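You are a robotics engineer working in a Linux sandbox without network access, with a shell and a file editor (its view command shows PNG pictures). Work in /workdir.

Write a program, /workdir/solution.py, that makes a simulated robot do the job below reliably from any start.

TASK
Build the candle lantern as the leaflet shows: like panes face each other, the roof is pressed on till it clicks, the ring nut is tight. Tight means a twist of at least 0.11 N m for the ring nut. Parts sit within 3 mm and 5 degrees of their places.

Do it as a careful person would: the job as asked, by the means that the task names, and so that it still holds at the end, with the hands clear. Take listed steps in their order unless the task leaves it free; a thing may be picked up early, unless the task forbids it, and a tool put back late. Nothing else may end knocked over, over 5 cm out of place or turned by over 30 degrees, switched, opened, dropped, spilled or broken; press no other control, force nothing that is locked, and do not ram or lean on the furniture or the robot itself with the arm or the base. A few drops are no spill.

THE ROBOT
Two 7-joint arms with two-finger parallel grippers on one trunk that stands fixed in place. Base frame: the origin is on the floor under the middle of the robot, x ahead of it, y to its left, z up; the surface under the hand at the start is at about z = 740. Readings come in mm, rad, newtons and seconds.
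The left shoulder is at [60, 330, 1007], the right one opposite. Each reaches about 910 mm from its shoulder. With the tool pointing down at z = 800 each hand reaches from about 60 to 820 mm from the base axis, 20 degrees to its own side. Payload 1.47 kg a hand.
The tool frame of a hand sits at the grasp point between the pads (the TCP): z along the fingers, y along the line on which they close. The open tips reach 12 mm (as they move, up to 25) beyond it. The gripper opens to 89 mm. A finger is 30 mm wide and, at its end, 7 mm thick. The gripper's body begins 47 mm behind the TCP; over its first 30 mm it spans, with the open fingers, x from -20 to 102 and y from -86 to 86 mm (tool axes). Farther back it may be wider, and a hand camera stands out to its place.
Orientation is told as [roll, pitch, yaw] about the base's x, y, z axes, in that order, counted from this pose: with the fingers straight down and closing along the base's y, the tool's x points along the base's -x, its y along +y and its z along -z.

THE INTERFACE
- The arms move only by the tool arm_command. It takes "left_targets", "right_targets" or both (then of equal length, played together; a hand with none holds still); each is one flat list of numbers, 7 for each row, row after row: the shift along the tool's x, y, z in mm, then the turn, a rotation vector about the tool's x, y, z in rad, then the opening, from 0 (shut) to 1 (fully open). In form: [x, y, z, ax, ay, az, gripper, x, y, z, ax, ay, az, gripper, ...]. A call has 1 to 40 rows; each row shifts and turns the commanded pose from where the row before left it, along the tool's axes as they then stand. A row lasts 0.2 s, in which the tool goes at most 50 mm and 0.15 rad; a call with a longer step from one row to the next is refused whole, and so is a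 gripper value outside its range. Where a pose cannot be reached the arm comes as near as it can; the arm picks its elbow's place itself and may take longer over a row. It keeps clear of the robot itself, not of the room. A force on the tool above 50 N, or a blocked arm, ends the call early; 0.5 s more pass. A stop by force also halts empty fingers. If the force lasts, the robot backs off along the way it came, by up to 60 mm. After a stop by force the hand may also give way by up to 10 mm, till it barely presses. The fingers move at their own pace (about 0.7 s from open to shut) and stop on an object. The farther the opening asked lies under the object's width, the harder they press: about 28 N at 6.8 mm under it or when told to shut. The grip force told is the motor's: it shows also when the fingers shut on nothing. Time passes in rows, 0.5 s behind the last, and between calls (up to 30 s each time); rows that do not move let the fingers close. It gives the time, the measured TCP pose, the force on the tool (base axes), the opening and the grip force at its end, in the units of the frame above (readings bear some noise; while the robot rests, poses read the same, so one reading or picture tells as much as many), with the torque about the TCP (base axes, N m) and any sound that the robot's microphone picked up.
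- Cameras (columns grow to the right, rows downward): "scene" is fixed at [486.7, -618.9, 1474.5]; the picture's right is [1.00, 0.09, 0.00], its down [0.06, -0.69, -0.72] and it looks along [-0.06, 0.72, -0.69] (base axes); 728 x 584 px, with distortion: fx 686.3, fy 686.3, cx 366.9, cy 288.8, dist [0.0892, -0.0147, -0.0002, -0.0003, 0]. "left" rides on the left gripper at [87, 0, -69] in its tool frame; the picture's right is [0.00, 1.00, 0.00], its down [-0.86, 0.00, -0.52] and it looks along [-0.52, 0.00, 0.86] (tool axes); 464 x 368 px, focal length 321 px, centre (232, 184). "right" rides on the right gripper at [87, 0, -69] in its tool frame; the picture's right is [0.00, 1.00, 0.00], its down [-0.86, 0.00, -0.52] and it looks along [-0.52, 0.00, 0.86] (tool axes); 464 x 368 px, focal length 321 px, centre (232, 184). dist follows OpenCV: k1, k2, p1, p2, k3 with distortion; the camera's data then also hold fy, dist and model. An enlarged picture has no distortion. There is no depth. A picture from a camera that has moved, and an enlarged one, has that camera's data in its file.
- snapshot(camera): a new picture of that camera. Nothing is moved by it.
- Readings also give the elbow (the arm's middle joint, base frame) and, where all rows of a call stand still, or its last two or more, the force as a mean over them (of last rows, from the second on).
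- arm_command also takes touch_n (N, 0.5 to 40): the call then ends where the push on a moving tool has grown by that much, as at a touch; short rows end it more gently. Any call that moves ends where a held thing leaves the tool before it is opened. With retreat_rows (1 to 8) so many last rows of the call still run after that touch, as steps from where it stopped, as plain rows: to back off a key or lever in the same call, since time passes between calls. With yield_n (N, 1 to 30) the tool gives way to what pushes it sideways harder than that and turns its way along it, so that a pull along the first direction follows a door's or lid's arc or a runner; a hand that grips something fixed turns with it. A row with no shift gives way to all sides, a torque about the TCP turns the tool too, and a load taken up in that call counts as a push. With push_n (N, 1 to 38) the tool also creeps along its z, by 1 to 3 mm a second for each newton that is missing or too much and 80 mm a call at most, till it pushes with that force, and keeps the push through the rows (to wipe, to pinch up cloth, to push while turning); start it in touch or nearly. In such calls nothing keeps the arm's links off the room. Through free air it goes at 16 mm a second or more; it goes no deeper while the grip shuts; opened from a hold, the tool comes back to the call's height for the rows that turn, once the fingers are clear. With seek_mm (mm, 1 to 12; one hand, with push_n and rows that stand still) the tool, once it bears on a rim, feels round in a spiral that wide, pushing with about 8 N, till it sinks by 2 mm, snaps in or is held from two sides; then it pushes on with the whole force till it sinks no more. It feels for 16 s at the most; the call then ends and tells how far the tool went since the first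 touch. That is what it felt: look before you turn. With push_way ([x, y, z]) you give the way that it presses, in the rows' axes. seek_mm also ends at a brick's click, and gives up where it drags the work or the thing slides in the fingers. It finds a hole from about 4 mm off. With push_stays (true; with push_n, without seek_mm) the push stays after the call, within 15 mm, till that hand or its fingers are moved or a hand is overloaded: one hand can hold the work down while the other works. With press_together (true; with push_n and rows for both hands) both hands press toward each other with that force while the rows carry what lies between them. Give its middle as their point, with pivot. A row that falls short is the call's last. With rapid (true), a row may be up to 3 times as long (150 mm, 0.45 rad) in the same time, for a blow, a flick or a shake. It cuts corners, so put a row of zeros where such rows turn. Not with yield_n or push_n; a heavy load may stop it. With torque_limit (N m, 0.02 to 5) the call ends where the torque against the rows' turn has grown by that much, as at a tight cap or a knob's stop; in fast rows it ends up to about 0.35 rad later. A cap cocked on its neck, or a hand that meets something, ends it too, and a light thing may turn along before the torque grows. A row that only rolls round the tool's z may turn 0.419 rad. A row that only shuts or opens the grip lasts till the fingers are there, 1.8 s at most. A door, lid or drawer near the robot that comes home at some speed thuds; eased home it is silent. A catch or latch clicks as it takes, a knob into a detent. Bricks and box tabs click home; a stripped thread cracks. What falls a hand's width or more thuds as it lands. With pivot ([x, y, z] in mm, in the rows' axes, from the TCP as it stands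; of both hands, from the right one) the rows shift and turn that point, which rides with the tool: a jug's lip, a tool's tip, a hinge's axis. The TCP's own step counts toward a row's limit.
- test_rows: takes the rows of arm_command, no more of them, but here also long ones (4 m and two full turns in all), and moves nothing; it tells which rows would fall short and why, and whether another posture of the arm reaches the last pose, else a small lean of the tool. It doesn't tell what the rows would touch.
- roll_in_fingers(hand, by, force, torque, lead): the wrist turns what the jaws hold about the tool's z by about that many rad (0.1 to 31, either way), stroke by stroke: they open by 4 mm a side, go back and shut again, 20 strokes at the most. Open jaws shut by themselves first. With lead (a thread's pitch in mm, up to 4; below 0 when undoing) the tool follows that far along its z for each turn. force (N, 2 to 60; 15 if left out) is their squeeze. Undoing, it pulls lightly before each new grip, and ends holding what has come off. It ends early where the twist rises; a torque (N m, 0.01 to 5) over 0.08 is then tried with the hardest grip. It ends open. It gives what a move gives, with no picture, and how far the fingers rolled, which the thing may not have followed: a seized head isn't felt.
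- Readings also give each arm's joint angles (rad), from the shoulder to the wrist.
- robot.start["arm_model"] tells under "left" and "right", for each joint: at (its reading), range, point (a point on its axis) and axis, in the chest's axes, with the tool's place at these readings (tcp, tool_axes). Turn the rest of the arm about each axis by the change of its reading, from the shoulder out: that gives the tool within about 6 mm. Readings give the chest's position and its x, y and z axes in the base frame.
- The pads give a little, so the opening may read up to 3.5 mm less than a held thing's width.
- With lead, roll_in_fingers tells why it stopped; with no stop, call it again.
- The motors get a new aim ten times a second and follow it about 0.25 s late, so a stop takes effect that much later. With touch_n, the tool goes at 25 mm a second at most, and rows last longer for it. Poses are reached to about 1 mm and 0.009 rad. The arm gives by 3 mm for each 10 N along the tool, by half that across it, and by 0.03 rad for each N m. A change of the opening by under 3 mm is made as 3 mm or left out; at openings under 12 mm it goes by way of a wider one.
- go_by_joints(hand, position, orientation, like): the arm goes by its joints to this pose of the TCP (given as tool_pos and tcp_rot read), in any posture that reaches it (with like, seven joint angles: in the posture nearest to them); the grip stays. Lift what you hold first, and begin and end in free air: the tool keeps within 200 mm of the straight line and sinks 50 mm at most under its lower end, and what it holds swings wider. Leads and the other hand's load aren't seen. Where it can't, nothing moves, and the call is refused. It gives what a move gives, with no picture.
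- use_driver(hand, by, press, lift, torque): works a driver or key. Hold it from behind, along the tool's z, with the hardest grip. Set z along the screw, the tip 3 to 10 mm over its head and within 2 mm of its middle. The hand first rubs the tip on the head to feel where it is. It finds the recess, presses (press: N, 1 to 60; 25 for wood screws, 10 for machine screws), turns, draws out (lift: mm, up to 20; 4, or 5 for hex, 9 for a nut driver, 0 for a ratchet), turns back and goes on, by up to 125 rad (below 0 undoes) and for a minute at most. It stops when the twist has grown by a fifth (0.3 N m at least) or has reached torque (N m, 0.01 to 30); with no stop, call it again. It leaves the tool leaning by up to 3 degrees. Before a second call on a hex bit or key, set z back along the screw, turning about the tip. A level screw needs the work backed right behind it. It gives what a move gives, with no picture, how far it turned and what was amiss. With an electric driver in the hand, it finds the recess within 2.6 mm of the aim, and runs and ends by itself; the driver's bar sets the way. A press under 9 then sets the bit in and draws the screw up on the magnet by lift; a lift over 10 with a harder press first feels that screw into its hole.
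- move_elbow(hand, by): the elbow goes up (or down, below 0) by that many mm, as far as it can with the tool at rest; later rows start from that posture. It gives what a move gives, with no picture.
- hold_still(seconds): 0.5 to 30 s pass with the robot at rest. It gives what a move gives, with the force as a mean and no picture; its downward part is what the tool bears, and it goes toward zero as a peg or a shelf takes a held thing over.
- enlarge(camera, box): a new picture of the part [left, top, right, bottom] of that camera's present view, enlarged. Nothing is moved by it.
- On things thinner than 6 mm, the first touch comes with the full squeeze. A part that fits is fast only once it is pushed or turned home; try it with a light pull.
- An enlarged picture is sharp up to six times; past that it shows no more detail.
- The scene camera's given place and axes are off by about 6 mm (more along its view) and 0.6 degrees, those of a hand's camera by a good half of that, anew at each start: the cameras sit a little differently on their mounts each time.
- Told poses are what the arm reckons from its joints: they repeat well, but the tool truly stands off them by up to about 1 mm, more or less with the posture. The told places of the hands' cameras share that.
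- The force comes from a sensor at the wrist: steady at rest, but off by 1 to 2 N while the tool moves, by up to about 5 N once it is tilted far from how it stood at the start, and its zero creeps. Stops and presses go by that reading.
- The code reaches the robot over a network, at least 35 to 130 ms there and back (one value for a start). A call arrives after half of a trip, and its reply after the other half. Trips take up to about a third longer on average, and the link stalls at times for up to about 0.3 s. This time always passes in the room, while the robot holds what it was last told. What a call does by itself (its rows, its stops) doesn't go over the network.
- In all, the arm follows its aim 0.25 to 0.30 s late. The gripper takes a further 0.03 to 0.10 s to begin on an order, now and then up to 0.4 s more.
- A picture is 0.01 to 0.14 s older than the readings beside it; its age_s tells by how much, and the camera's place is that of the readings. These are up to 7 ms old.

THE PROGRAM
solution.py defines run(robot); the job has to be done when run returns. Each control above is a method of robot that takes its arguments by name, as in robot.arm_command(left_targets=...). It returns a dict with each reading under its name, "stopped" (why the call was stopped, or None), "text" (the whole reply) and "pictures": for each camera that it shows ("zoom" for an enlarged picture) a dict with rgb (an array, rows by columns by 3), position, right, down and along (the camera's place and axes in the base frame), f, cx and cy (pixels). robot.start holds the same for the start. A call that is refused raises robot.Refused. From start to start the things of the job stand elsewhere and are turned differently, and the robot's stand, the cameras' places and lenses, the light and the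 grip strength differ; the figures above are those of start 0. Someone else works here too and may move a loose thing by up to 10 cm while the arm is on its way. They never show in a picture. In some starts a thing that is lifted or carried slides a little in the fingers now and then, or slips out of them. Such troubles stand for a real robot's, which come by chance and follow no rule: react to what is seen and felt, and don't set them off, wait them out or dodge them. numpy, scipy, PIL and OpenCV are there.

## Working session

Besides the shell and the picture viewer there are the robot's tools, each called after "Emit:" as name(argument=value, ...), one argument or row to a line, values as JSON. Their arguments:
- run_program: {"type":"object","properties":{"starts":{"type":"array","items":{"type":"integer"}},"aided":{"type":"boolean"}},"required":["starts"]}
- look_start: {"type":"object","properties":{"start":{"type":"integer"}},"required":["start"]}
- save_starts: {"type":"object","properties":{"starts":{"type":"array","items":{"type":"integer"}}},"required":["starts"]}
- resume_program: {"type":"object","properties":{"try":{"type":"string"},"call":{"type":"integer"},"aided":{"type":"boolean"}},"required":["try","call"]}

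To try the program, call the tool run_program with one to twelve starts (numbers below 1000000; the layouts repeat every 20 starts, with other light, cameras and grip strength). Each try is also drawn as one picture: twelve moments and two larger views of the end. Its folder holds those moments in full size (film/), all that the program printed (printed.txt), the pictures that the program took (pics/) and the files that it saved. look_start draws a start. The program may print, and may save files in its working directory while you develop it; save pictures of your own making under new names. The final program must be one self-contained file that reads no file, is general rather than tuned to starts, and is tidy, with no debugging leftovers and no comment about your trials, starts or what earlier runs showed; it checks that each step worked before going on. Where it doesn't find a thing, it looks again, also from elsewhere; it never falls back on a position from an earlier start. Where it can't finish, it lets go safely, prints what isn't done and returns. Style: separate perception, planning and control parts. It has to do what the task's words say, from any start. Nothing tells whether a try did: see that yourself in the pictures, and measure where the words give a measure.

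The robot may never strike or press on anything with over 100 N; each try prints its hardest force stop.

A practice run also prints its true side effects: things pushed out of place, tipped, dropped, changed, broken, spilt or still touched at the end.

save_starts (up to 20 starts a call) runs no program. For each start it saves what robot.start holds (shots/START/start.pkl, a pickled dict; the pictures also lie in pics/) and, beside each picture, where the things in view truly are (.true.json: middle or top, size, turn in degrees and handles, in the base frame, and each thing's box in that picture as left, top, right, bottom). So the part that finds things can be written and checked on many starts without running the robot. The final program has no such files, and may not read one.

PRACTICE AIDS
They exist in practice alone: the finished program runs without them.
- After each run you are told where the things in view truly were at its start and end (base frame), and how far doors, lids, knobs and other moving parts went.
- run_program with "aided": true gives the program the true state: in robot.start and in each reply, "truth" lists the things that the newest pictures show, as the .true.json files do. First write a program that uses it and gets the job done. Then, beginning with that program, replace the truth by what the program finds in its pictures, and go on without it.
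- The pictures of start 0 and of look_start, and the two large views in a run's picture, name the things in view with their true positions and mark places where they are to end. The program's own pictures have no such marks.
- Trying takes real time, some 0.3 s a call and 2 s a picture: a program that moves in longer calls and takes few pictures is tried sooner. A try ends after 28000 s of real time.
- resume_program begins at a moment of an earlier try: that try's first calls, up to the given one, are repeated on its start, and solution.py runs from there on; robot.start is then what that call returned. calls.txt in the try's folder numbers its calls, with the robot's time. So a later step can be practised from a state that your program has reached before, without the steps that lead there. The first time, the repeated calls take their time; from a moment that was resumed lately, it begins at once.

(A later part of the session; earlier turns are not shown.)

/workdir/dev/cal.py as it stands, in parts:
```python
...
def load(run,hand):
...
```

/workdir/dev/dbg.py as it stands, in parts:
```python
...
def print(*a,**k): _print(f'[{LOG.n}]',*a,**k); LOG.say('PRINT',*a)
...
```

Emit:
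run_program(
  starts=[2000,2001,2002,2003,2004,2005,2006,2007,2008,2009,2010,2011],
)

```text
start 2000: the program ran to its end; ended at 654 s after 376 calls; force stops 0; side effects: none; picture: runs/051_start2000/film.png
truly, at the start (base frame, mm): lantern frame middle [506.0, 11.0, 794.0], turned 123.0 degrees; votive cup middle [387.0, 95.0, 754.0], turned -173.0 degrees; votive candle middle [357.0, 21.0, 767.0], turned 155.0 degrees; orange glass pane middle [474.0, 288.0, 792.0], turned 0.0 degrees; green glass pane middle [474.0, 184.0, 792.0], turned 0.0 degrees; orange glass pane middle [474.0, 236.0, 792.0], turned 0.0 degrees; green glass pane middle [474.0, 132.0, 792.0], turned 0.0 degrees; copper cowl middle [334.0, -99.0, 746.0], turned 159.0 degrees; lantern roof middle [455.0, -146.0, 778.0], turned 173.0 degrees; ring nut middle [303.0, -190.0, 748.0], turned -139.0 degrees; leaflet middle [771.0, -38.0, 873.0], turned -73.0 degrees
truly, at the end (base frame, mm): lantern frame middle [506.0, 10.0, 794.0], turned 121.0 degrees; votive cup middle [506.0, 10.0, 760.0], turned -138.0 degrees; votive candle middle [506.0, 10.0, 776.0], turned 175.0 degrees; green glass pane middle [467.0, -14.0, 798.0], turned 121.0 degrees; orange glass pane middle [483.0, 50.0, 798.0], turned 31.0 degrees; green glass pane middle [546.0, 33.0, 798.0], turned 121.0 degrees; copper cowl middle [506.0, 11.0, 902.0], turned 130.0 degrees; lantern roof middle [506.0, 10.0, 878.0], turned 121.0 degrees; ring nut middle [506.0, 10.0, 930.0], turned -103.0 degrees
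Looking again, as the part slipped out of the fingers.
The ring nut is tightened to 0.22 N m.
The lantern is built.

start 2001: the program ran to its end; ended at 612 s after 365 calls; force stops 0; side effects: none; picture: runs/051_start2001/film.png
truly, at the start (base frame, mm): lantern frame middle [435.0, -139.0, 794.0], turned 112.0 degrees; votive cup middle [336.0, 177.0, 754.0], turned -31.0 degrees; votive candle middle [321.0, 78.0, 767.0], turned -43.0 degrees; orange glass pane middle [424.0, 188.0, 792.0], turned 0.0 degrees; green glass pane middle [424.0, 84.0, 792.0], turned 0.0 degrees; orange glass pane middle [424.0, 136.0, 792.0], turned 0.0 degrees; green glass pane middle [424.0, 32.0, 792.0], turned 0.0 degrees; copper cowl middle [292.0, -8.0, 746.0], turned 16.0 degrees; lantern roof middle [280.0, -227.0, 778.0], turned 4.0 degrees; ring nut middle [445.0, -314.0, 748.0], turned -160.0 degrees; leaflet middle [673.0, -64.0, 873.0], turned -96.0 degrees
truly, at the end (base frame, mm): lantern frame middle [437.0, -141.0, 794.0], turned 109.0 degrees; votive cup middle [437.0, -141.0, 760.0], turned -12.0 degrees; green glass pane middle [393.0, -156.0, 798.0], turned -71.0 degrees; copper cowl middle [437.0, -140.0, 902.0], turned -40.0 degrees; lantern roof middle [437.0, -141.0, 878.0], turned 19.0 degrees; ring nut middle [437.0, -141.0, 930.0], turned -123.0 degrees
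The ring nut is tightened to 0.25 N m.
The lantern is built.

start 2002: the program ran to its end; ended at 649 s after 355 calls; force stops 0; side effects: none; picture: runs/051_start2002/film.png
truly, at the start (base frame, mm): lantern frame middle [617.0, 29.0, 794.0], turned -112.0 degrees; votive cup middle [522.0, 407.0, 754.0], turned 24.0 degrees; votive candle middle [332.0, 17.0, 767.0], turned -139.0 degrees; orange glass pane middle [524.0, 338.0, 792.0], turned 0.0 degrees; green glass pane middle [524.0, 234.0, 792.0], turned 0.0 degrees; orange glass pane middle [524.0, 286.0, 792.0], turned 0.0 degrees; green glass pane middle [524.0, 182.0, 792.0], turned 0.0 degrees; copper cowl middle [495.0, 66.0, 746.0], turned 170.0 degrees; lantern roof middle [483.0, -179.0, 778.0], turned -61.0 degrees; ring nut middle [417.0, 91.0, 748.0], turned 53.0 degrees
truly, at the end (base frame, mm): lantern frame middle [617.0, 30.0, 794.0], turned -114.0 degrees; votive cup middle [618.0, 30.0, 760.0], turned -165.0 degrees; votive candle middle [618.0, 30.0, 776.0], turned -87.0 degrees; green glass pane middle [599.0, -12.0, 798.0], turned -24.0 degrees; copper cowl middle [618.0, 31.0, 902.0], turned -110.0 degrees; lantern roof middle [617.0, 30.0, 878.0], turned -24.0 degrees; ring nut middle [617.0, 30.0, 930.0], turned -96.0 degrees
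The ring nut is tightened to 0.24 N m.
The lantern is built.

start 2003: the program ran to its end; ended at 730 s after 434 calls; force stops 0; side effects: none; picture: runs/051_start2003/film.png
truly, at the start (base frame, mm): lantern frame middle [574.0, -32.0, 794.0], turned 168.0 degrees; votive cup middle [610.0, 171.0, 754.0], turned 102.0 degrees; votive candle middle [395.0, -165.0, 767.0], turned -73.0 degrees; orange glass pane middle [524.0, 238.0, 792.0], turned 0.0 degrees; green glass pane middle [524.0, 134.0, 792.0], turned 0.0 degrees; orange glass pane middle [524.0, 186.0, 792.0], turned 0.0 degrees; green glass pane middle [524.0, 82.0, 792.0], turned 0.0 degrees; copper cowl middle [487.0, -214.0, 746.0], turned 100.0 degrees; lantern roof middle [404.0, -10.0, 778.0], turned 112.0 degrees; ring nut middle [498.0, -322.0, 748.0], turned -113.0 degrees
truly, at the end (base frame, mm): lantern frame middle [576.0, -32.0, 794.0], turned 166.0 degrees; votive cup middle [576.0, -32.0, 760.0], turned -17.0 degrees; votive candle middle [576.0, -32.0, 776.0], turned -43.0 degrees; orange glass pane middle [532.0, -21.0, 798.0], turned 76.0 degrees; green glass pane middle [588.0, 12.0, 798.0], turned -14.0 degrees; orange glass pane middle [621.0, -43.0, 798.0], turned 76.0 degrees; green glass pane middle [565.0, -77.0, 798.0], turned -14.0 degrees; copper cowl middle [577.0, -32.0, 902.0], turned 57.0 degrees; lantern roof middle [576.0, -32.0, 878.0], turned 166.0 degrees; ring nut middle [576.0, -32.0, 930.0], turned -104.0 degrees
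Looking again, as the part slipped out of the fingers.
The ring nut is tightened to 0.24 N m.
The lantern is built.

start 2004: the program ran to its end; ended at 725 s after 424 calls; force stops 0; side effects: none; picture: runs/051_start2004/film.png
truly, at the start (base frame, mm): lantern frame middle [455.0, 30.0, 794.0], turned 66.0 degrees; votive cup middle [531.0, -114.0, 754.0], turned -38.0 degrees; votive candle middle [295.0, 150.0, 767.0], turned 75.0 degrees; orange glass pane middle [474.0, 288.0, 792.0], turned 0.0 degrees; green glass pane middle [474.0, 184.0, 792.0], turned 0.0 degrees; orange glass pane middle [474.0, 236.0, 792.0], turned 0.0 degrees; green glass pane middle [474.0, 132.0, 792.0], turned 0.0 degrees; copper cowl middle [433.0, -282.0, 746.0], turned -3.0 degrees; lantern roof middle [349.0, -155.0, 778.0], turned 70.0 degrees; ring nut middle [331.0, 20.0, 748.0], turned -32.0 degrees; leaflet middle [741.0, 53.0, 873.0], turned -90.0 degrees
truly, at the end (base frame, mm): lantern frame middle [453.0, 31.0, 794.0], turned 62.0 degrees; green glass pane middle [432.0, -10.0, 798.0], turned -28.0 degrees; orange glass pane middle [412.0, 52.0, 798.0], turned 63.0 degrees; copper cowl middle [454.0, 30.0, 902.0], turned 30.0 degrees; lantern roof middle [453.0, 31.0, 878.0], turned 62.0 degrees; ring nut middle [453.0, 31.0, 930.0], turned 157.0 degrees
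Looking again, as the part slipped out of the fingers.
The ring nut is tightened to 0.26 N m.
The lantern is built.

start 2005: the program ran to its end; ended at 623 s after 346 calls; force stops 0; side effects: none; picture: runs/051_start2005/film.png
truly, at the start (base frame, mm): lantern frame middle [362.0, 71.0, 794.0], turned -99.0 degrees; votive cup middle [564.0, 456.0, 754.0], turned -9.0 degrees; votive candle middle [576.0, 268.0, 767.0], turned 41.0 degrees; orange glass pane middle [474.0, 338.0, 792.0], turned 0.0 degrees; green glass pane middle [474.0, 234.0, 792.0], turned 0.0 degrees; orange glass pane middle [474.0, 286.0, 792.0], turned 0.0 degrees; green glass pane middle [474.0, 182.0, 792.0], turned 0.0 degrees; copper cowl middle [453.0, -72.0, 746.0], turned 117.0 degrees; lantern roof middle [323.0, -94.0, 778.0], turned -13.0 degrees; ring nut middle [588.0, 89.0, 748.0], turned -139.0 degrees
truly, at the end (base frame, mm): lantern frame middle [362.0, 70.0, 794.0], turned -100.0 degrees; votive cup middle [362.0, 70.0, 760.0], turned -111.0 degrees; votive candle middle [362.0, 69.0, 776.0], turned -150.0 degrees; green glass pane middle [407.0, 62.0, 798.0], turned 80.0 degrees; copper cowl middle [361.0, 70.0, 902.0], turned 122.0 degrees; lantern roof middle [362.0, 70.0, 878.0], turned -10.0 degrees; ring nut middle [362.0, 70.0, 930.0], turned -110.0 degrees
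The ring nut is tightened to 0.23 N m.
The lantern is built.

start 2006: the program ran to its end; ended at 635 s after 360 calls; force stops 0; side effects: none; picture: runs/051_start2006/film.png
truly, at the start (base frame, mm): lantern frame middle [443.0, -34.0, 794.0], turned 170.0 degrees; votive cup middle [339.0, 108.0, 754.0], turned -108.0 degrees; votive candle middle [391.0, 295.0, 767.0], turned -77.0 degrees; orange glass pane middle [424.0, 238.0, 792.0], turned 0.0 degrees; green glass pane middle [424.0, 134.0, 792.0], turned 0.0 degrees; orange glass pane middle [424.0, 186.0, 792.0], turned 0.0 degrees; green glass pane middle [424.0, 82.0, 792.0], turned 0.0 degrees; copper cowl middle [368.0, -379.0, 746.0], turned -91.0 degrees; lantern roof middle [462.0, -247.0, 778.0], turned 12.0 degrees; ring nut middle [237.0, 160.0, 748.0], turned 178.0 degrees; leaflet middle [730.0, 1.0, 873.0], turned -102.0 degrees
truly, at the end (base frame, mm): lantern frame middle [442.0, -34.0, 794.0], turned 169.0 degrees; votive cup middle [442.0, -34.0, 760.0], turned -119.0 degrees; votive candle middle [443.0, -34.0, 776.0], turned -179.0 degrees; orange glass pane middle [397.0, -25.0, 798.0], turned 79.0 degrees; green glass pane middle [451.0, 11.0, 798.0], turned -11.0 degrees; copper cowl middle [442.0, -34.0, 902.0], turned -26.0 degrees; lantern roof middle [442.0, -34.0, 878.0], turned 79.0 degrees; ring nut middle [442.0, -34.0, 930.0], turned 155.0 degrees
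The ring nut is tightened to 0.23 N m.
The lantern is built.

start 2007: the program ran to its end; ended at 640 s after 353 calls; force stops 0; side effects: none; picture: runs/051_start2007/film.png
truly, at the start (base frame, mm): lantern frame middle [531.0, 140.0, 794.0], turned 72.0 degrees; votive cup middle [395.0, 56.0, 754.0], turned -175.0 degrees; votive candle middle [306.0, 332.0, 767.0], turned -41.0 degrees; orange glass pane middle [474.0, 388.0, 792.0], turned 0.0 degrees; green glass pane middle [474.0, 284.0, 792.0], turned 0.0 degrees; orange glass pane middle [474.0, 336.0, 792.0], turned 0.0 degrees; green glass pane middle [474.0, 232.0, 792.0], turned 0.0 degrees; copper cowl middle [396.0, 157.0, 746.0], turned 71.0 degrees; lantern roof middle [512.0, -51.0, 778.0], turned 2.0 degrees; ring nut middle [302.0, -39.0, 748.0], turned 95.0 degrees; leaflet middle [757.0, 65.0, 873.0], turned -96.0 degrees
truly, at the end (base frame, mm): lantern frame middle [531.0, 138.0, 794.0], turned 68.0 degrees; votive cup middle [532.0, 139.0, 760.0], turned -137.0 degrees; votive candle middle [533.0, 139.0, 776.0], turned -48.0 degrees; orange glass pane middle [489.0, 155.0, 798.0], turned -112.0 degrees; green glass pane middle [549.0, 181.0, 798.0], turned 158.0 degrees; copper cowl middle [532.0, 138.0, 902.0], turned 119.0 degrees; lantern roof middle [531.0, 138.0, 878.0], turned 68.0 degrees; ring nut middle [531.0, 138.0, 930.0], turned -92.0 degrees
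The ring nut is tightened to 0.25 N m.
The lantern is built.

start 2008: the program ran to its end; ended at 641 s after 378 calls; force stops 0; side effects: none; picture: runs/051_start2008/film.png
truly, at the start (base frame, mm): lantern frame middle [542.0, 101.0, 794.0], turned -91.0 degrees; votive cup middle [407.0, 363.0, 754.0], turned 128.0 degrees; votive candle middle [415.0, 237.0, 767.0], turned -164.0 degrees; orange glass pane middle [524.0, 388.0, 792.0], turned 0.0 degrees; green glass pane middle [524.0, 284.0, 792.0], turned 0.0 degrees; orange glass pane middle [524.0, 336.0, 792.0], turned 0.0 degrees; green glass pane middle [524.0, 232.0, 792.0], turned 0.0 degrees; copper cowl middle [376.0, 105.0, 746.0], turned -73.0 degrees; lantern roof middle [607.0, -67.0, 778.0], turned 60.0 degrees; ring nut middle [413.0, -41.0, 748.0], turned -61.0 degrees
truly, at the end (base frame, mm): lantern frame middle [544.0, 100.0, 794.0], turned -93.0 degrees; votive cup middle [543.0, 100.0, 760.0], turned 95.0 degrees; votive candle middle [544.0, 100.0, 776.0], turned 163.0 degrees; orange glass pane middle [498.0, 103.0, 798.0], turned -93.0 degrees; green glass pane middle [540.0, 55.0, 798.0], turned 177.0 degrees; green glass pane middle [547.0, 146.0, 798.0], turned -3.0 degrees; copper cowl middle [543.0, 101.0, 902.0], turned -17.0 degrees; lantern roof middle [544.0, 100.0, 878.0], turned 87.0 degrees; ring nut middle [544.0, 100.0, 930.0], turned -95.0 degrees
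The ring nut is tightened to 0.25 N m.
The lantern is built.

start 2009: the program ran to its end; ended at 617 s after 349 calls; force stops 0; side effects: none; picture: runs/051_start2009/film.png
truly, at the start (base frame, mm): lantern frame middle [471.0, 151.0, 794.0], turned 1.0 degrees; votive cup middle [477.0, 431.0, 754.0], turned 22.0 degrees; votive candle middle [428.0, 302.0, 767.0], turned 120.0 degrees; orange glass pane middle [524.0, 388.0, 792.0], turned 0.0 degrees; green glass pane middle [524.0, 284.0, 792.0], turned 0.0 degrees; orange glass pane middle [524.0, 336.0, 792.0], turned 0.0 degrees; green glass pane middle [524.0, 232.0, 792.0], turned 0.0 degrees; copper cowl middle [354.0, -12.0, 746.0], turned 155.0 degrees; lantern roof middle [516.0, -39.0, 778.0], turned -9.0 degrees; ring nut middle [493.0, -219.0, 748.0], turned -179.0 degrees; leaflet middle [813.0, 32.0, 873.0], turned -106.0 degrees
truly, at the end (base frame, mm): lantern frame middle [470.0, 151.0, 794.0], turned -4.0 degrees; votive cup middle [470.0, 152.0, 760.0], turned -178.0 degrees; votive candle middle [470.0, 151.0, 776.0], turned -170.0 degrees; green glass pane middle [466.0, 105.0, 798.0], turned 176.0 degrees; green glass pane middle [474.0, 197.0, 798.0], turned -4.0 degrees; copper cowl middle [470.0, 152.0, 902.0], turned -134.0 degrees; lantern roof middle [470.0, 151.0, 878.0], turned -4.0 degrees; ring nut middle [470.0, 151.0, 930.0], turned -96.0 degrees
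The ring nut is tightened to 0.26 N m.
The lantern is built.

start 2010: the program ran to its end; ended at 617 s after 345 calls; force stops 0; side effects: none; picture: runs/051_start2010/film.png
truly, at the start (base frame, mm): lantern frame middle [335.0, -62.0, 794.0], turned -166.0 degrees; votive cup middle [321.0, -280.0, 754.0], turned -64.0 degrees; votive candle middle [440.0, -49.0, 767.0], turned -164.0 degrees; orange glass pane middle [424.0, 238.0, 792.0], turned 0.0 degrees; green glass pane middle [424.0, 134.0, 792.0], turned 0.0 degrees; orange glass pane middle [424.0, 186.0, 792.0], turned 0.0 degrees; green glass pane middle [424.0, 82.0, 792.0], turned 0.0 degrees; copper cowl middle [350.0, -181.0, 746.0], turned -81.0 degrees; lantern roof middle [570.0, -222.0, 778.0], turned -87.0 degrees; ring nut middle [470.0, -283.0, 748.0], turned 120.0 degrees
truly, at the end (base frame, mm): lantern frame middle [337.0, -67.0, 794.0], turned -170.0 degrees; votive candle middle [337.0, -67.0, 776.0], turned 12.0 degrees; orange glass pane middle [328.0, -22.0, 798.0], turned 10.0 degrees; green glass pane middle [382.0, -59.0, 798.0], turned -80.0 degrees; orange glass pane middle [345.0, -112.0, 798.0], turned 10.0 degrees; green glass pane middle [291.0, -75.0, 798.0], turned -80.0 degrees; copper cowl middle [337.0, -67.0, 902.0], turned 94.0 degrees; lantern roof middle [337.0, -67.0, 878.0], turned 10.0 degrees; ring nut middle [337.0, -67.0, 930.0], turned -126.0 degrees
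The ring nut is tightened to 0.26 N m.
The lantern is built.

start 2011: the program ran to its end; ended at 626 s after 360 calls; force stops 0; side effects: none; picture: runs/051_start2011/film.png
truly, at the start (base frame, mm): lantern frame middle [479.0, -18.0, 794.0], turned 4.0 degrees; votive cup middle [338.0, 53.0, 754.0], turned -171.0 degrees; votive candle middle [381.0, 283.0, 767.0], turned -122.0 degrees; orange glass pane middle [424.0, 238.0, 792.0], turned 0.0 degrees; green glass pane middle [424.0, 134.0, 792.0], turned 0.0 degrees; orange glass pane middle [424.0, 186.0, 792.0], turned 0.0 degrees; green glass pane middle [424.0, 82.0, 792.0], turned 0.0 degrees; copper cowl middle [359.0, -173.0, 746.0], turned -139.0 degrees; lantern roof middle [405.0, -414.0, 778.0], turned -113.0 degrees; ring nut middle [253.0, -217.0, 748.0], turned 57.0 degrees; leaflet middle [708.0, 61.0, 873.0], turned -107.0 degrees
truly, at the end (base frame, mm): lantern frame middle [481.0, -17.0, 794.0], turned 2.0 degrees; votive cup middle [482.0, -18.0, 760.0], turned 161.0 degrees; votive candle middle [482.0, -18.0, 776.0], turned 135.0 degrees; green glass pane middle [435.0, -19.0, 798.0], turned 92.0 degrees; green glass pane middle [528.0, -15.0, 798.0], turned 92.0 degrees; copper cowl middle [481.0, -17.0, 902.0], turned 178.0 degrees; lantern roof middle [481.0, -17.0, 878.0], turned 2.0 degrees; ring nut middle [481.0, -17.0, 930.0], turned 153.0 degrees
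The ring nut is tightened to 0.24 N m.
The lantern is built.
```

```bash
cd /workdir && ls runs/051_start2002 runs/051_start2002/film | tr '\n' ' '; echo; ls runs/051_start2002/pics/*.png | wc -l; head -5 runs/051_start2002/calls.txt | cut -c1-250; grep -ciE "click|snap" runs/051_start20*/calls.txt; cat runs/051_start2002/printed.txt; python3 -c "
from PIL import Image;print(Image.open('runs/051_start2002/film.png').size)"
```

```text
runs/051_start2002: calls.txt film film.png pics printed.txt solution.py  runs/051_start2002/film: 00_0s.png 01_25s.png 02_61s.png 03_87s.png 04_109s.png 05_154s.png 06_193s.png 07_269s.png 08_338s.png 09_421s.png 10_593s.png 11_649s.png 
46
1 1.7 s go_by_joints
2 1.8 s enlarge
3 1.9 s enlarge
4 3.4 s arm_command
5 4.4 s arm_command
runs/051_start2000/calls.txt:10
runs/051_start2001/calls.txt:7
runs/051_start2002/calls.txt:6
runs/051_start2003/calls.txt:21
runs/051_start2004/calls.txt:14
runs/051_start2005/calls.txt:6
runs/051_start2006/calls.txt:6
runs/051_start2007/calls.txt:6
runs/051_start2008/calls.txt:7
runs/051_start2009/calls.txt:6
runs/051_start2010/calls.txt:6
runs/051_start2011/calls.txt:6
The ring nut is tightened to 0.24 N m.
The lantern is built.
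(1280, 1000)
```

View /workdir/runs/051_start2002/film.png

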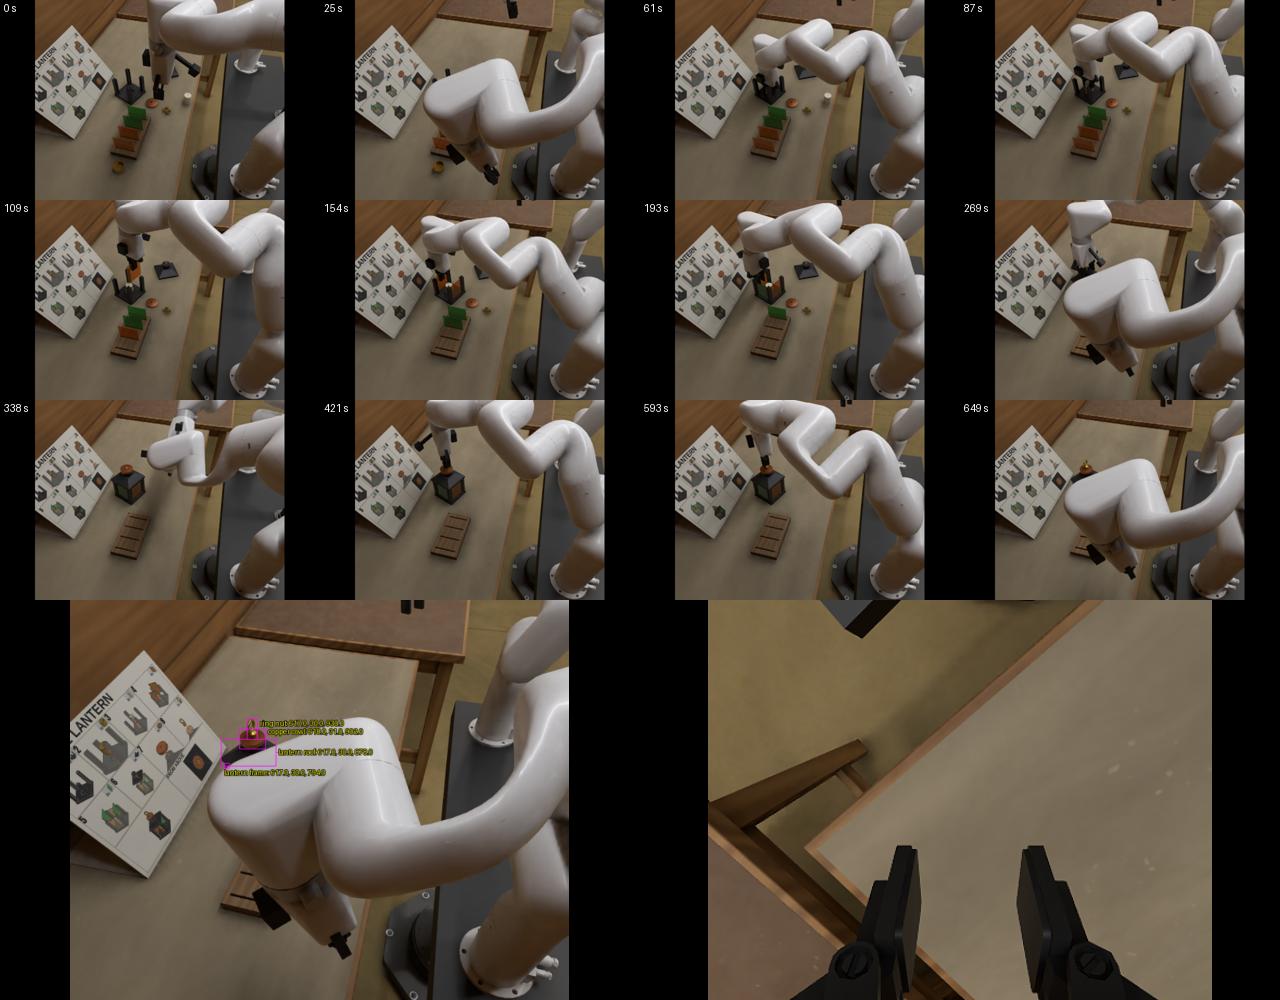

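```bash
cd /workdir && cat > dev/ver.py <<'E'
import glob,sys,json,numpy as np,cv2
from PIL import Image
tiles=[]
for run in sorted(glob.glob(f'/workdir/runs/{sys.argv[1]}_*')):
    fs=sorted(glob.glob(run+'/pics/*_zoom.png')); sc=[]
    for f in fs:
        a=np.log(np.array(Image.open(f).convert('RGB')).astype(float)+12)
        g=((a[...,1]-a[...,0]>0.15)&(a[...,1]-a[...,2]>0.2)).sum(); sc.append(g)
    sc=np.array(sc); k=[i for i in range(len(fs)) if sc[i]>1500]
    out=[]
    for i in k[-int(sys.argv[2]):]:
        im=(255*(np.array(Image.open(fs[i]).convert('RGB'))/255)**.65).astype(np.uint8); im=cv2.resize(im,(232,184),interpolation=cv2.INTER_AREA)
        cv2.putText(im,run[-4:]+' '+fs[i][-12:-9],(3,14),0,.45,(255,255,0),1,cv2.LINE_AA); out.append(im)
    tiles+=out
n=6
while len(tiles)%n: tiles.append(tiles[0]*0)
Image.fromarray(np.vstack([np.hstack(tiles[i:i+n]) for i in range(0,len(tiles),n)])).save('/workdir/view/a.png')
E
python3 dev/ver.py 051 3; grep -iE "click|snap[^s]" runs/051_start2002/calls.txt | head -3; grep -v -E "arm_command$|enlarge$|snapshot$|go_by_joints$|test_rows$" runs/051_start2002/calls.txt | head -8 | cut -c1-200
```

```text
(no output)
```

View /workdir/view/a.png

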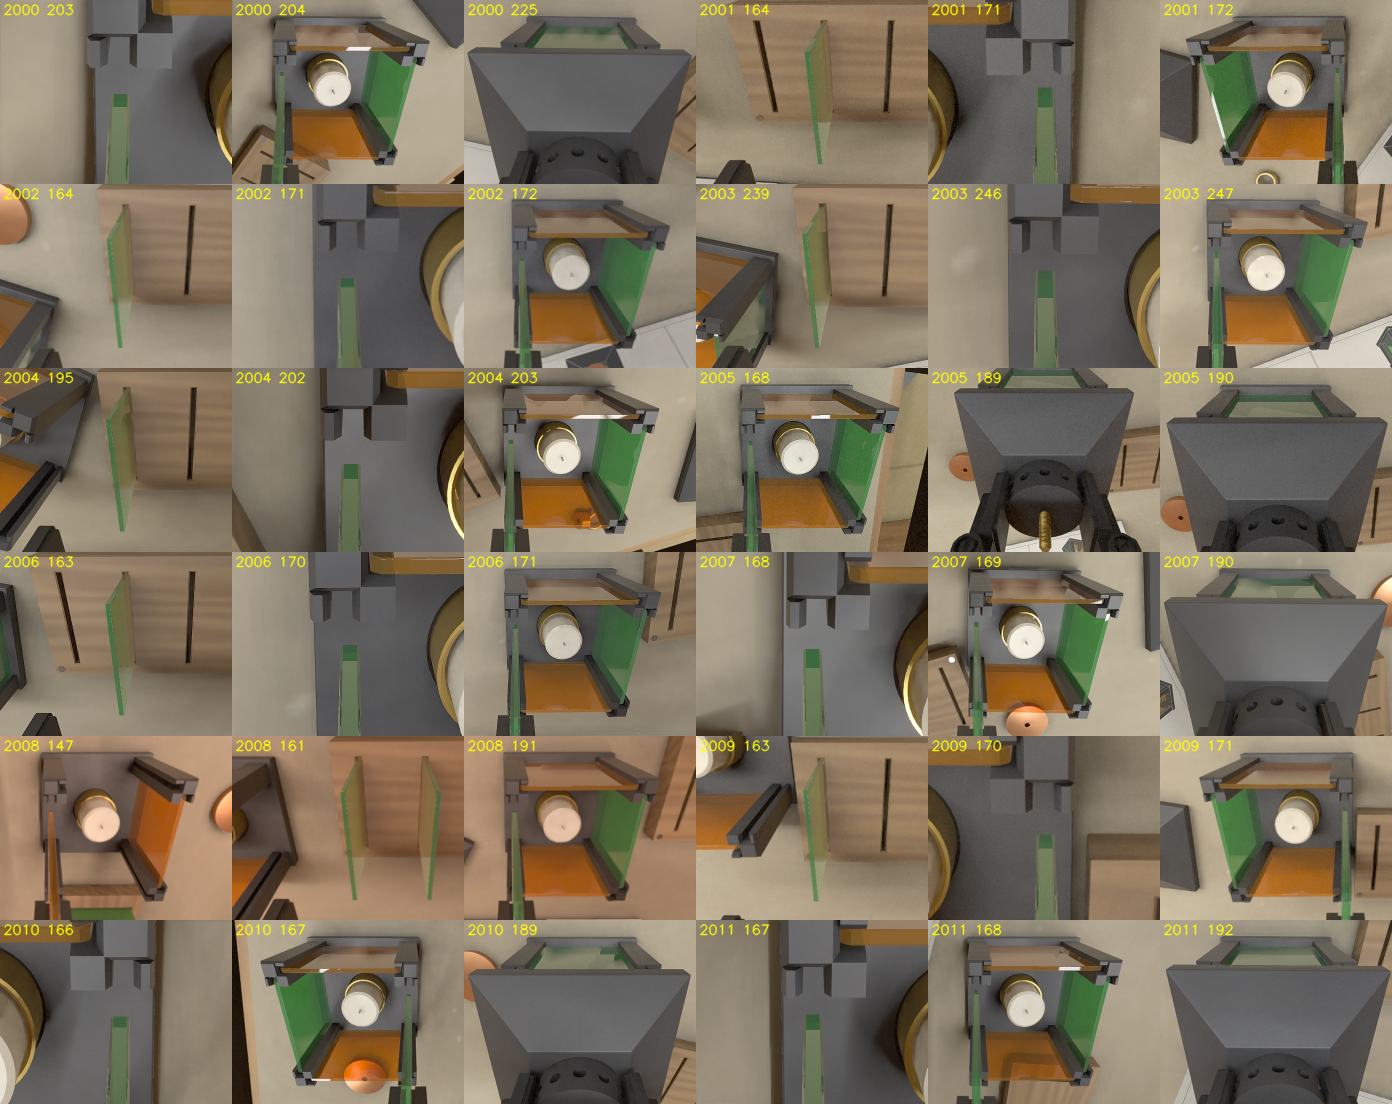

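```bash
cd /workdir && python3 - <<'E'
import json,glob,numpy as np
last={2000:204,2001:172,2002:172,2003:247,2004:203,2005:168,2006:171,2007:169,2008:191,2009:171,2010:167,2011:168}
green={2000:[(467,-14),(546,33)],2001:[(393,-156)],2002:[(599,-12)],2003:[(588,12),(565,-77)],2004:[(432,-10)],2005:[(407,62)],2006:[(451,11)],2007:[(549,181)],2008:[(540,55),(547,146)],2009:[(466,105),(474,197)],2010:[(382,-59),(291,-75)],2011:[(435,-19),(528,-15)]}
for s,k in last.items():
    j=json.load(open(f'runs/051_start{s}/pics/{k:03d}_zoom.json')); p=np.array(j['position'][:2]); r=np.array(j['right'][:2])
    snaps=[l.split()[0] for l in open(f'runs/051_start{s}/calls.txt') if 'snapshot' in l]
    print(s,'listed green panes off the plane of the 4th:',[round(float((np.array(g)-p)@r),1) for g in green[s]],'snapshots',' '.join(snaps))
E
```

```text
2000 listed green panes off the plane of the 4th: [91.1, -0.8] snapshots 17 20 24 27 46 49 53 56 72 95
2001 listed green panes off the plane of the 4th: [-92.0] snapshots 17 20 24 27 44 66 165
2002 listed green panes off the plane of the 4th: [2.3] snapshots 17 20 24 27 44 66
2003 listed green panes off the plane of the 4th: [92.9, 1.0] snapshots 17 20 24 27 47 50 54 57 73 94 118 121 125 128 131 133 135 138 140 142 231
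2004 listed green panes off the plane of the 4th: [91.4] snapshots 17 20 24 27 43 66 130 133 137 140 249 252 256 259
2005 listed green panes off the plane of the 4th: [0.0] snapshots 17 20 24 27 44 65
2006 listed green panes off the plane of the 4th: [91.9] snapshots 17 20 24 27 44 66
2007 listed green panes off the plane of the 4th: [-1.9] snapshots 17 20 24 27 44 65
2008 listed green panes off the plane of the 4th: [0.6, 91.6] snapshots 18 21 25 28 45 56 84
2009 listed green panes off the plane of the 4th: [-91.6, 0.4] snapshots 17 20 24 27 44 64
2010 listed green panes off the plane of the 4th: [1.0, -91.1] snapshots 17 20 24 27 43 63
2011 listed green panes off the plane of the 4th: [91.0, -2.1] snapshots 17 20 24 27 44 65
```

```bash
cd /workdir && python3 - <<'E'
import glob,numpy as np,cv2
from PIL import Image
def L(f,t):
    im=(255*(np.array(Image.open(f).convert('RGB'))/255)**.7).astype(np.uint8); im=cv2.resize(im,(348,276),interpolation=cv2.INTER_AREA)
    cv2.putText(im,t,(3,16),0,.5,(255,255,0),1,cv2.LINE_AA); return im
T=[]
for s in (2001,2004,2006):
    fs=sorted(glob.glob(f'runs/051_start{s}/film/*.png'))
    for f in fs[7:11]: T.append(L(f,f'{s} {f.split("/")[-1]}'))
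Image.fromarray(np.vstack([np.hstack(T[i:i+4]) for i in range(0,12,4)])).save('view/a.png')
T=[]
for s,ks in ((2000,(20,49)),(2003,(20,50,121,133)),(2004,(20,133))):
    for k in ks:
        f=glob.glob(f'runs/051_start{s}/pics/{k:03d}_*.png'); T.append(L(f[0],f'{s} {k}'))
Image.fromarray(np.vstack([np.hstack(T[i:i+4]) for i in range(0,8,4)])).save('view/b.png')
E
for s in 2001 2004 2006; do ls runs/051_start$s/pics/*.png | sed 's/.*\///; s/.png//' | tr '\n' ' '; echo; done
```

```text
000_left 000_right 000_scene 002_zoom 003_zoom 006_zoom 009_zoom 010_zoom 013_zoom 019_left 023_left 028_right 031_right 039_zoom 046_zoom 048_zoom 050_zoom 051_left 065_zoom 072_zoom 073_zoom 076_zoom 077_right 093_zoom 100_zoom 101_zoom 117_zoom 124_zoom 125_zoom 140_zoom 147_zoom 148_zoom 164_zoom 171_zoom 172_zoom 187_zoom 193_right 194_zoom 215_zoom 222_zoom 223_zoom 237_zoom 245_zoom 256_zoom 257_zoom 404_zoom 
000_left 000_right 000_scene 002_zoom 003_zoom 007_zoom 009_zoom 010_zoom 014_zoom 020_left 023_left 028_right 032_right 038_zoom 046_zoom 047_zoom 050_zoom 051_right 066_zoom 073_zoom 074_zoom 077_zoom 078_left 094_zoom 102_zoom 103_zoom 118_zoom 125_zoom 126_zoom 141_zoom 155_left 159_left 163_right 167_right 173_zoom 180_zoom 181_zoom 195_zoom 202_zoom 203_zoom 218_zoom 224_zoom 225_zoom 249_zoom 256_zoom 257_zoom 271_zoom 287_left 291_left 295_right 298_right 301_zoom 309_zoom 315_zoom 325_zoom 326_zoom 469_zoom 
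000_left 000_right 000_scene 002_zoom 003_zoom 006_zoom 009_zoom 010_zoom 013_zoom 019_left 023_left 028_right 031_right 039_zoom 047_zoom 048_zoom 051_zoom 052_left 066_zoom 074_zoom 075_zoom 077_zoom 078_left 093_zoom 100_zoom 101_zoom 118_zoom 125_zoom 126_zoom 140_zoom 148_zoom 149_zoom 163_zoom 170_zoom 171_zoom 186_zoom 193_zoom 194_zoom 215_zoom 222_zoom 223_zoom 234_zoom 235_zoom 249_zoom 256_zoom 266_zoom 267_zoom 402_zoom Traceback (most recent call last):
  File "<stdin>", line 14, in <module>
IndexError: list index out of range
```

View /workdir/view/a.png

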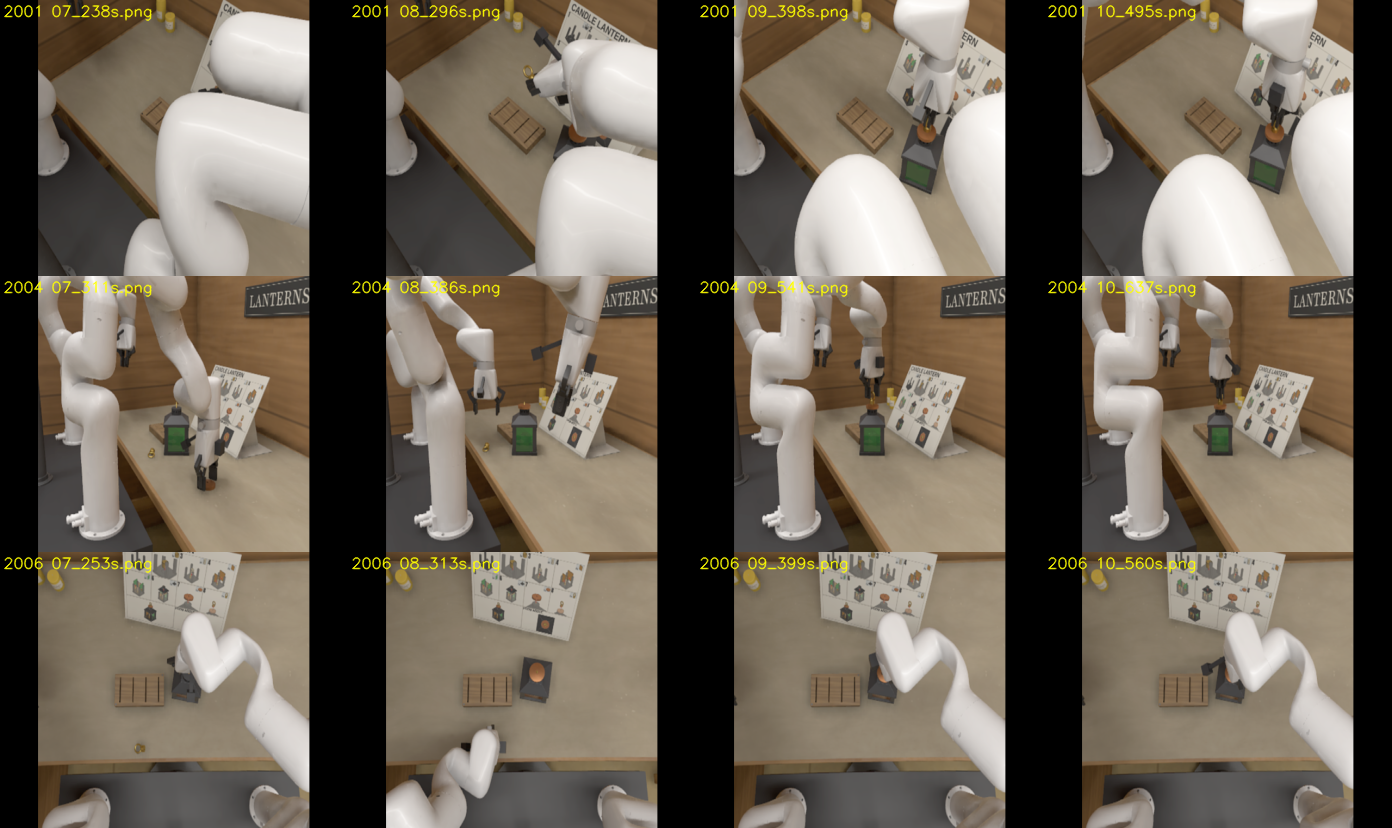

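View /workdir/view/b.png

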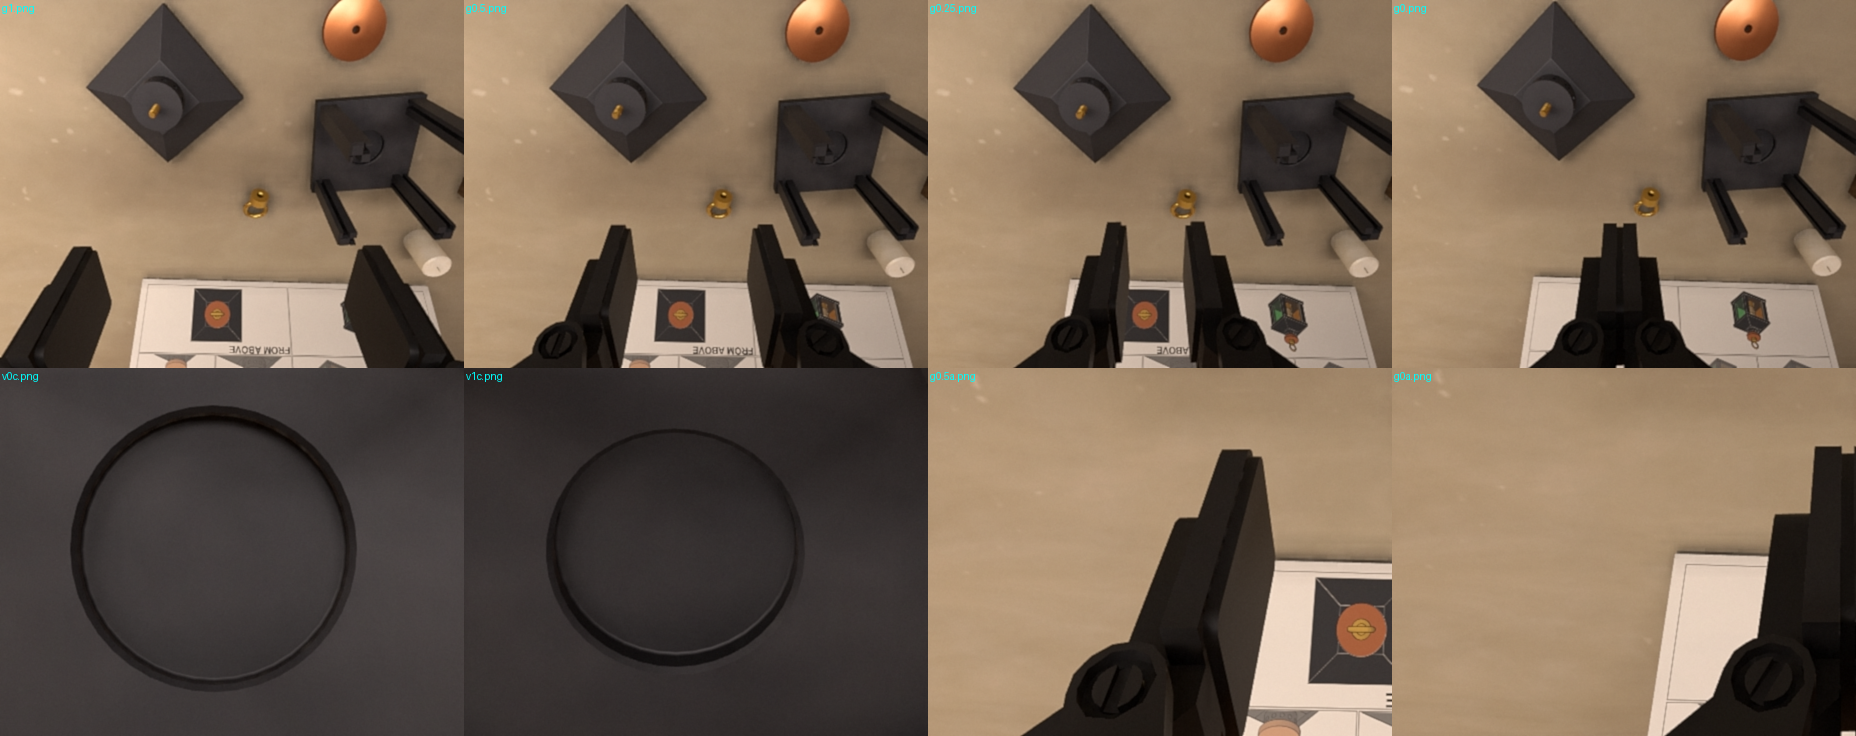

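```bash
cd /workdir && python3 - <<'E'
import glob,numpy as np,cv2
from PIL import Image
def L(f,t):
    im=(255*(np.array(Image.open(f).convert('RGB'))/255)**.7).astype(np.uint8); im=cv2.resize(im,(348,276),interpolation=cv2.INTER_AREA)
    cv2.putText(im,t,(3,16),0,.5,(255,255,0),1,cv2.LINE_AA); return im
def wide(s): return [f for f in sorted(glob.glob(f'runs/051_start{s}/pics/*.png')) if 'zoom' not in f and '000_' not in f]
T=[]
for s,ks in ((2000,(1,5)),(2003,(1,5,11)),(2004,(1,7,11))):
    for k in ks: f=wide(s)[k]; T.append(L(f,f'{s} {f.split("/")[-1][:-4]}'))
for s,n in ((2001,'193_right'),(2001,'215_zoom'),(2004,'298_right'),(2006,'194_zoom')): T.append(L(f'runs/051_start{s}/pics/{n}.png',f'{s} {n}'))
Image.fromarray(np.vstack([np.hstack(T[i:i+4]) for i in range(0,12,4)])).save('view/c.png')
E
ls view | tr '\n' ' '
```

```text
a.jpg a.png b.png c.png hand.jpg scenes0.png scenes1.png scenes2.png scenes3.png truth.txt 
```

View /workdir/view/c.png

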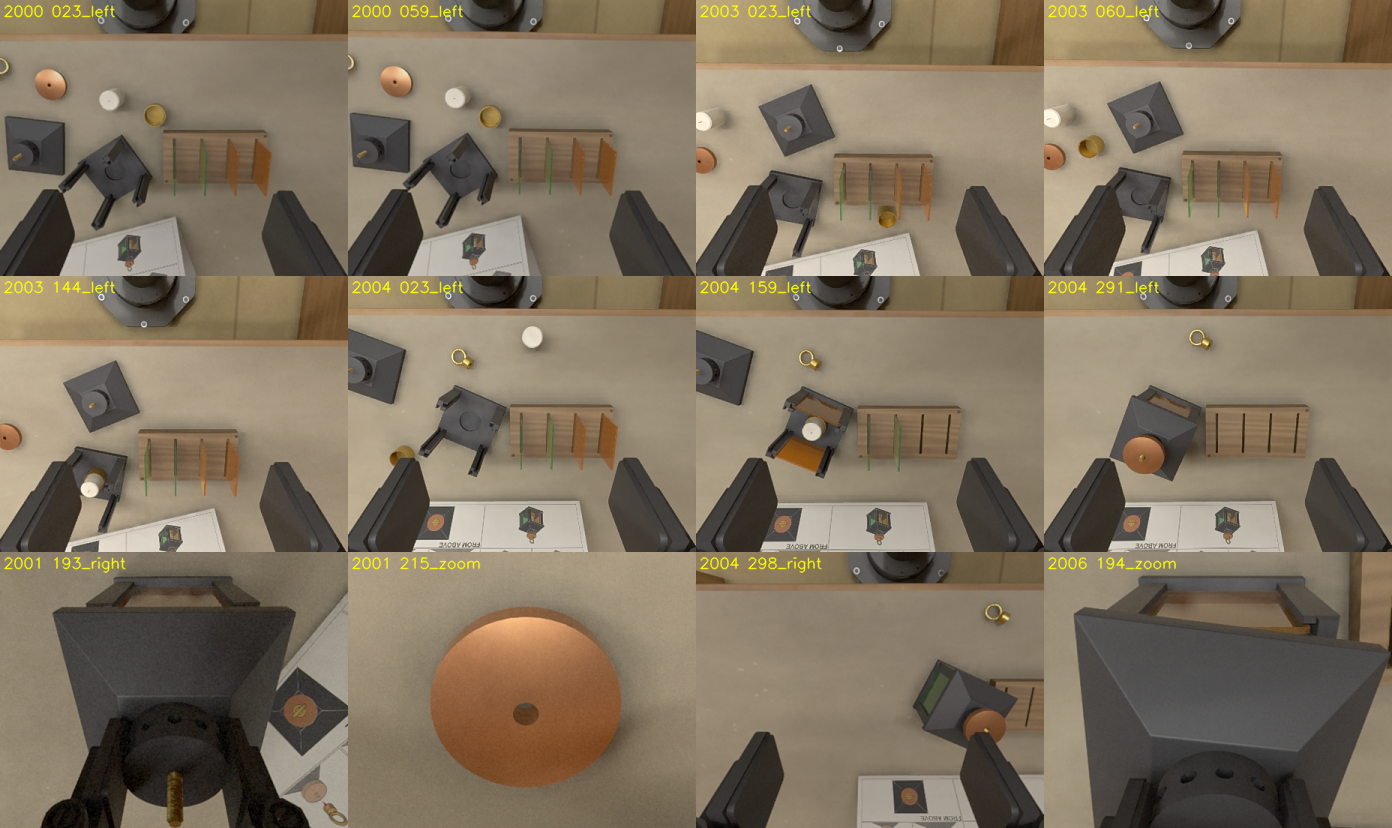

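View /workdir/start0/pics/000_scene.png

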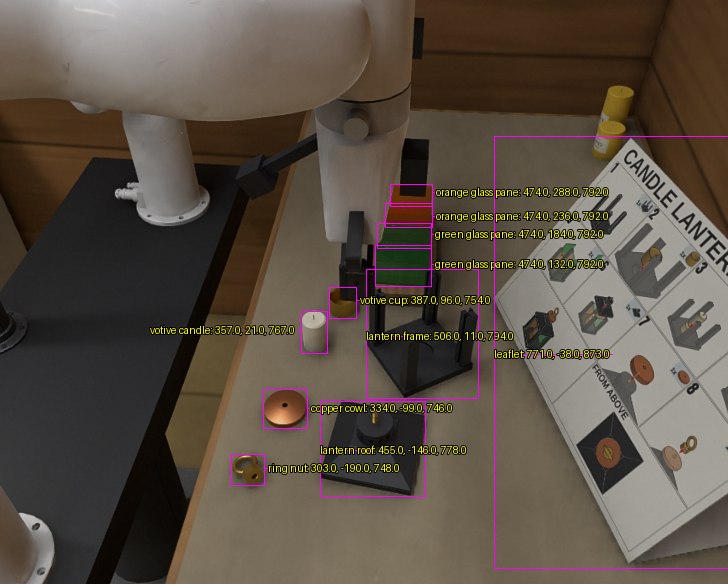

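```bash
cd /workdir && cmp solution.py old/final_a.py && cat > solution.py <<'E'
import numpy as np
def run(robot):
    robot.snapshot(camera="scene")
    seen = {}
    def note(reply):
        for t in reply.get("truth") or []:
            seen[(t["name"], tuple(t["centre"]))] = (t["yaw"], t.get("tilt"))
    note(robot.start)
    for hand in ("left", "right"):
        side = 1 if hand == "left" else -1
        rest = (list(robot.start[hand + "_tool_pos"]), list(robot.start[hand + "_tcp_rot"]))
        robot.go_by_joints(hand=hand, position=[340, side * 440, 1080], orientation=[0, 0.1, side * 0.5])
        for x, y, yaw in ((420, side * 200, -side * 1.2), (560, side * 20 - 60, 3.0 * side), (420, -side * 0 + side * 120, -side * 1.0)):
            try:
                robot.go_by_joints(hand=hand, position=[x, y, 1060], orientation=[0, 0, yaw])
                note(robot.snapshot(camera=hand))
            except robot.Refused as e:
                print("refused", hand, x, y)
        robot.go_by_joints(hand=hand, position=[340, side * 440, 1080], orientation=[0, 0.1, side * 0.5])
    for k in sorted(seen): print(k, seen[k])
E
tail -n1 runs/051_start2001/calls.txt runs/051_start2004/calls.txt runs/051_start2006/calls.txt
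```

```text
==> runs/051_start2001/calls.txt <==
365 612.4 s go_by_joints

==> runs/051_start2004/calls.txt <==
424 725.2 s go_by_joints

==> runs/051_start2006/calls.txt <==
360 635.1 s go_by_joints
```

Emit:
resume_program(
  try="051_start2001",
  call=365,
  aided=true,
)

```text
start 2001: the program ran to its end; ended at 641 s after 17 calls; force stops 0; side effects: none; picture: runs/052_start2001/film.png
truly, at the start (base frame, mm): lantern frame middle [435.0, -139.0, 794.0], turned 112.0 degrees; votive cup middle [336.0, 177.0, 754.0], turned -31.0 degrees; votive candle middle [321.0, 78.0, 767.0], turned -43.0 degrees; orange glass pane middle [424.0, 188.0, 792.0], turned 0.0 degrees; green glass pane middle [424.0, 84.0, 792.0], turned 0.0 degrees; orange glass pane middle [424.0, 136.0, 792.0], turned 0.0 degrees; green glass pane middle [424.0, 32.0, 792.0], turned 0.0 degrees; copper cowl middle [292.0, -8.0, 746.0], turned 16.0 degrees; lantern roof middle [280.0, -227.0, 778.0], turned 4.0 degrees; ring nut middle [445.0, -314.0, 748.0], turned -160.0 degrees; leaflet middle [673.0, -64.0, 873.0], turned -96.0 degrees
truly, at the end (base frame, mm): lantern frame middle [437.0, -141.0, 794.0], turned 109.0 degrees; orange glass pane middle [421.0, -98.0, 798.0], turned 19.0 degrees; orange glass pane middle [452.0, -184.0, 798.0], turned -161.0 degrees; green glass pane middle [393.0, -156.0, 798.0], turned -71.0 degrees; copper cowl middle [437.0, -140.0, 902.0], turned -40.0 degrees; lantern roof middle [437.0, -141.0, 878.0], turned 19.0 degrees; ring nut middle [437.0, -141.0, 930.0], turned -123.0 degrees
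('copper cowl', (437.0, -140.0, 902.0)) (-40.0, 0)
('green glass pane', (393.0, -156.0, 798.0)) (-71.0, 0)
('green glass pane', (481.0, -126.0, 798.0)) (-71.0, 0)
('lantern frame', (437.0, -141.0, 794.0)) (109.0, 0)
('lantern roof', (437.0, -141.0, 878.0)) (19.0, 0)
('leaflet', (673.0, -64.0, 873.0)) (-96.0, 0)
('orange glass pane', (421.0, -98.0, 798.0)) (19.0, 0)
('orange glass pane', (452.0, -184.0, 798.0)) (-161.0, 0)
('ring nut', (437.0, -141.0, 930.0)) (-123.0, 0)
('votive candle', (437.0, -141.0, 776.0)) (-101.0, 0)
('votive cup', (437.0, -141.0, 760.0)) (-12.0, 0)
```

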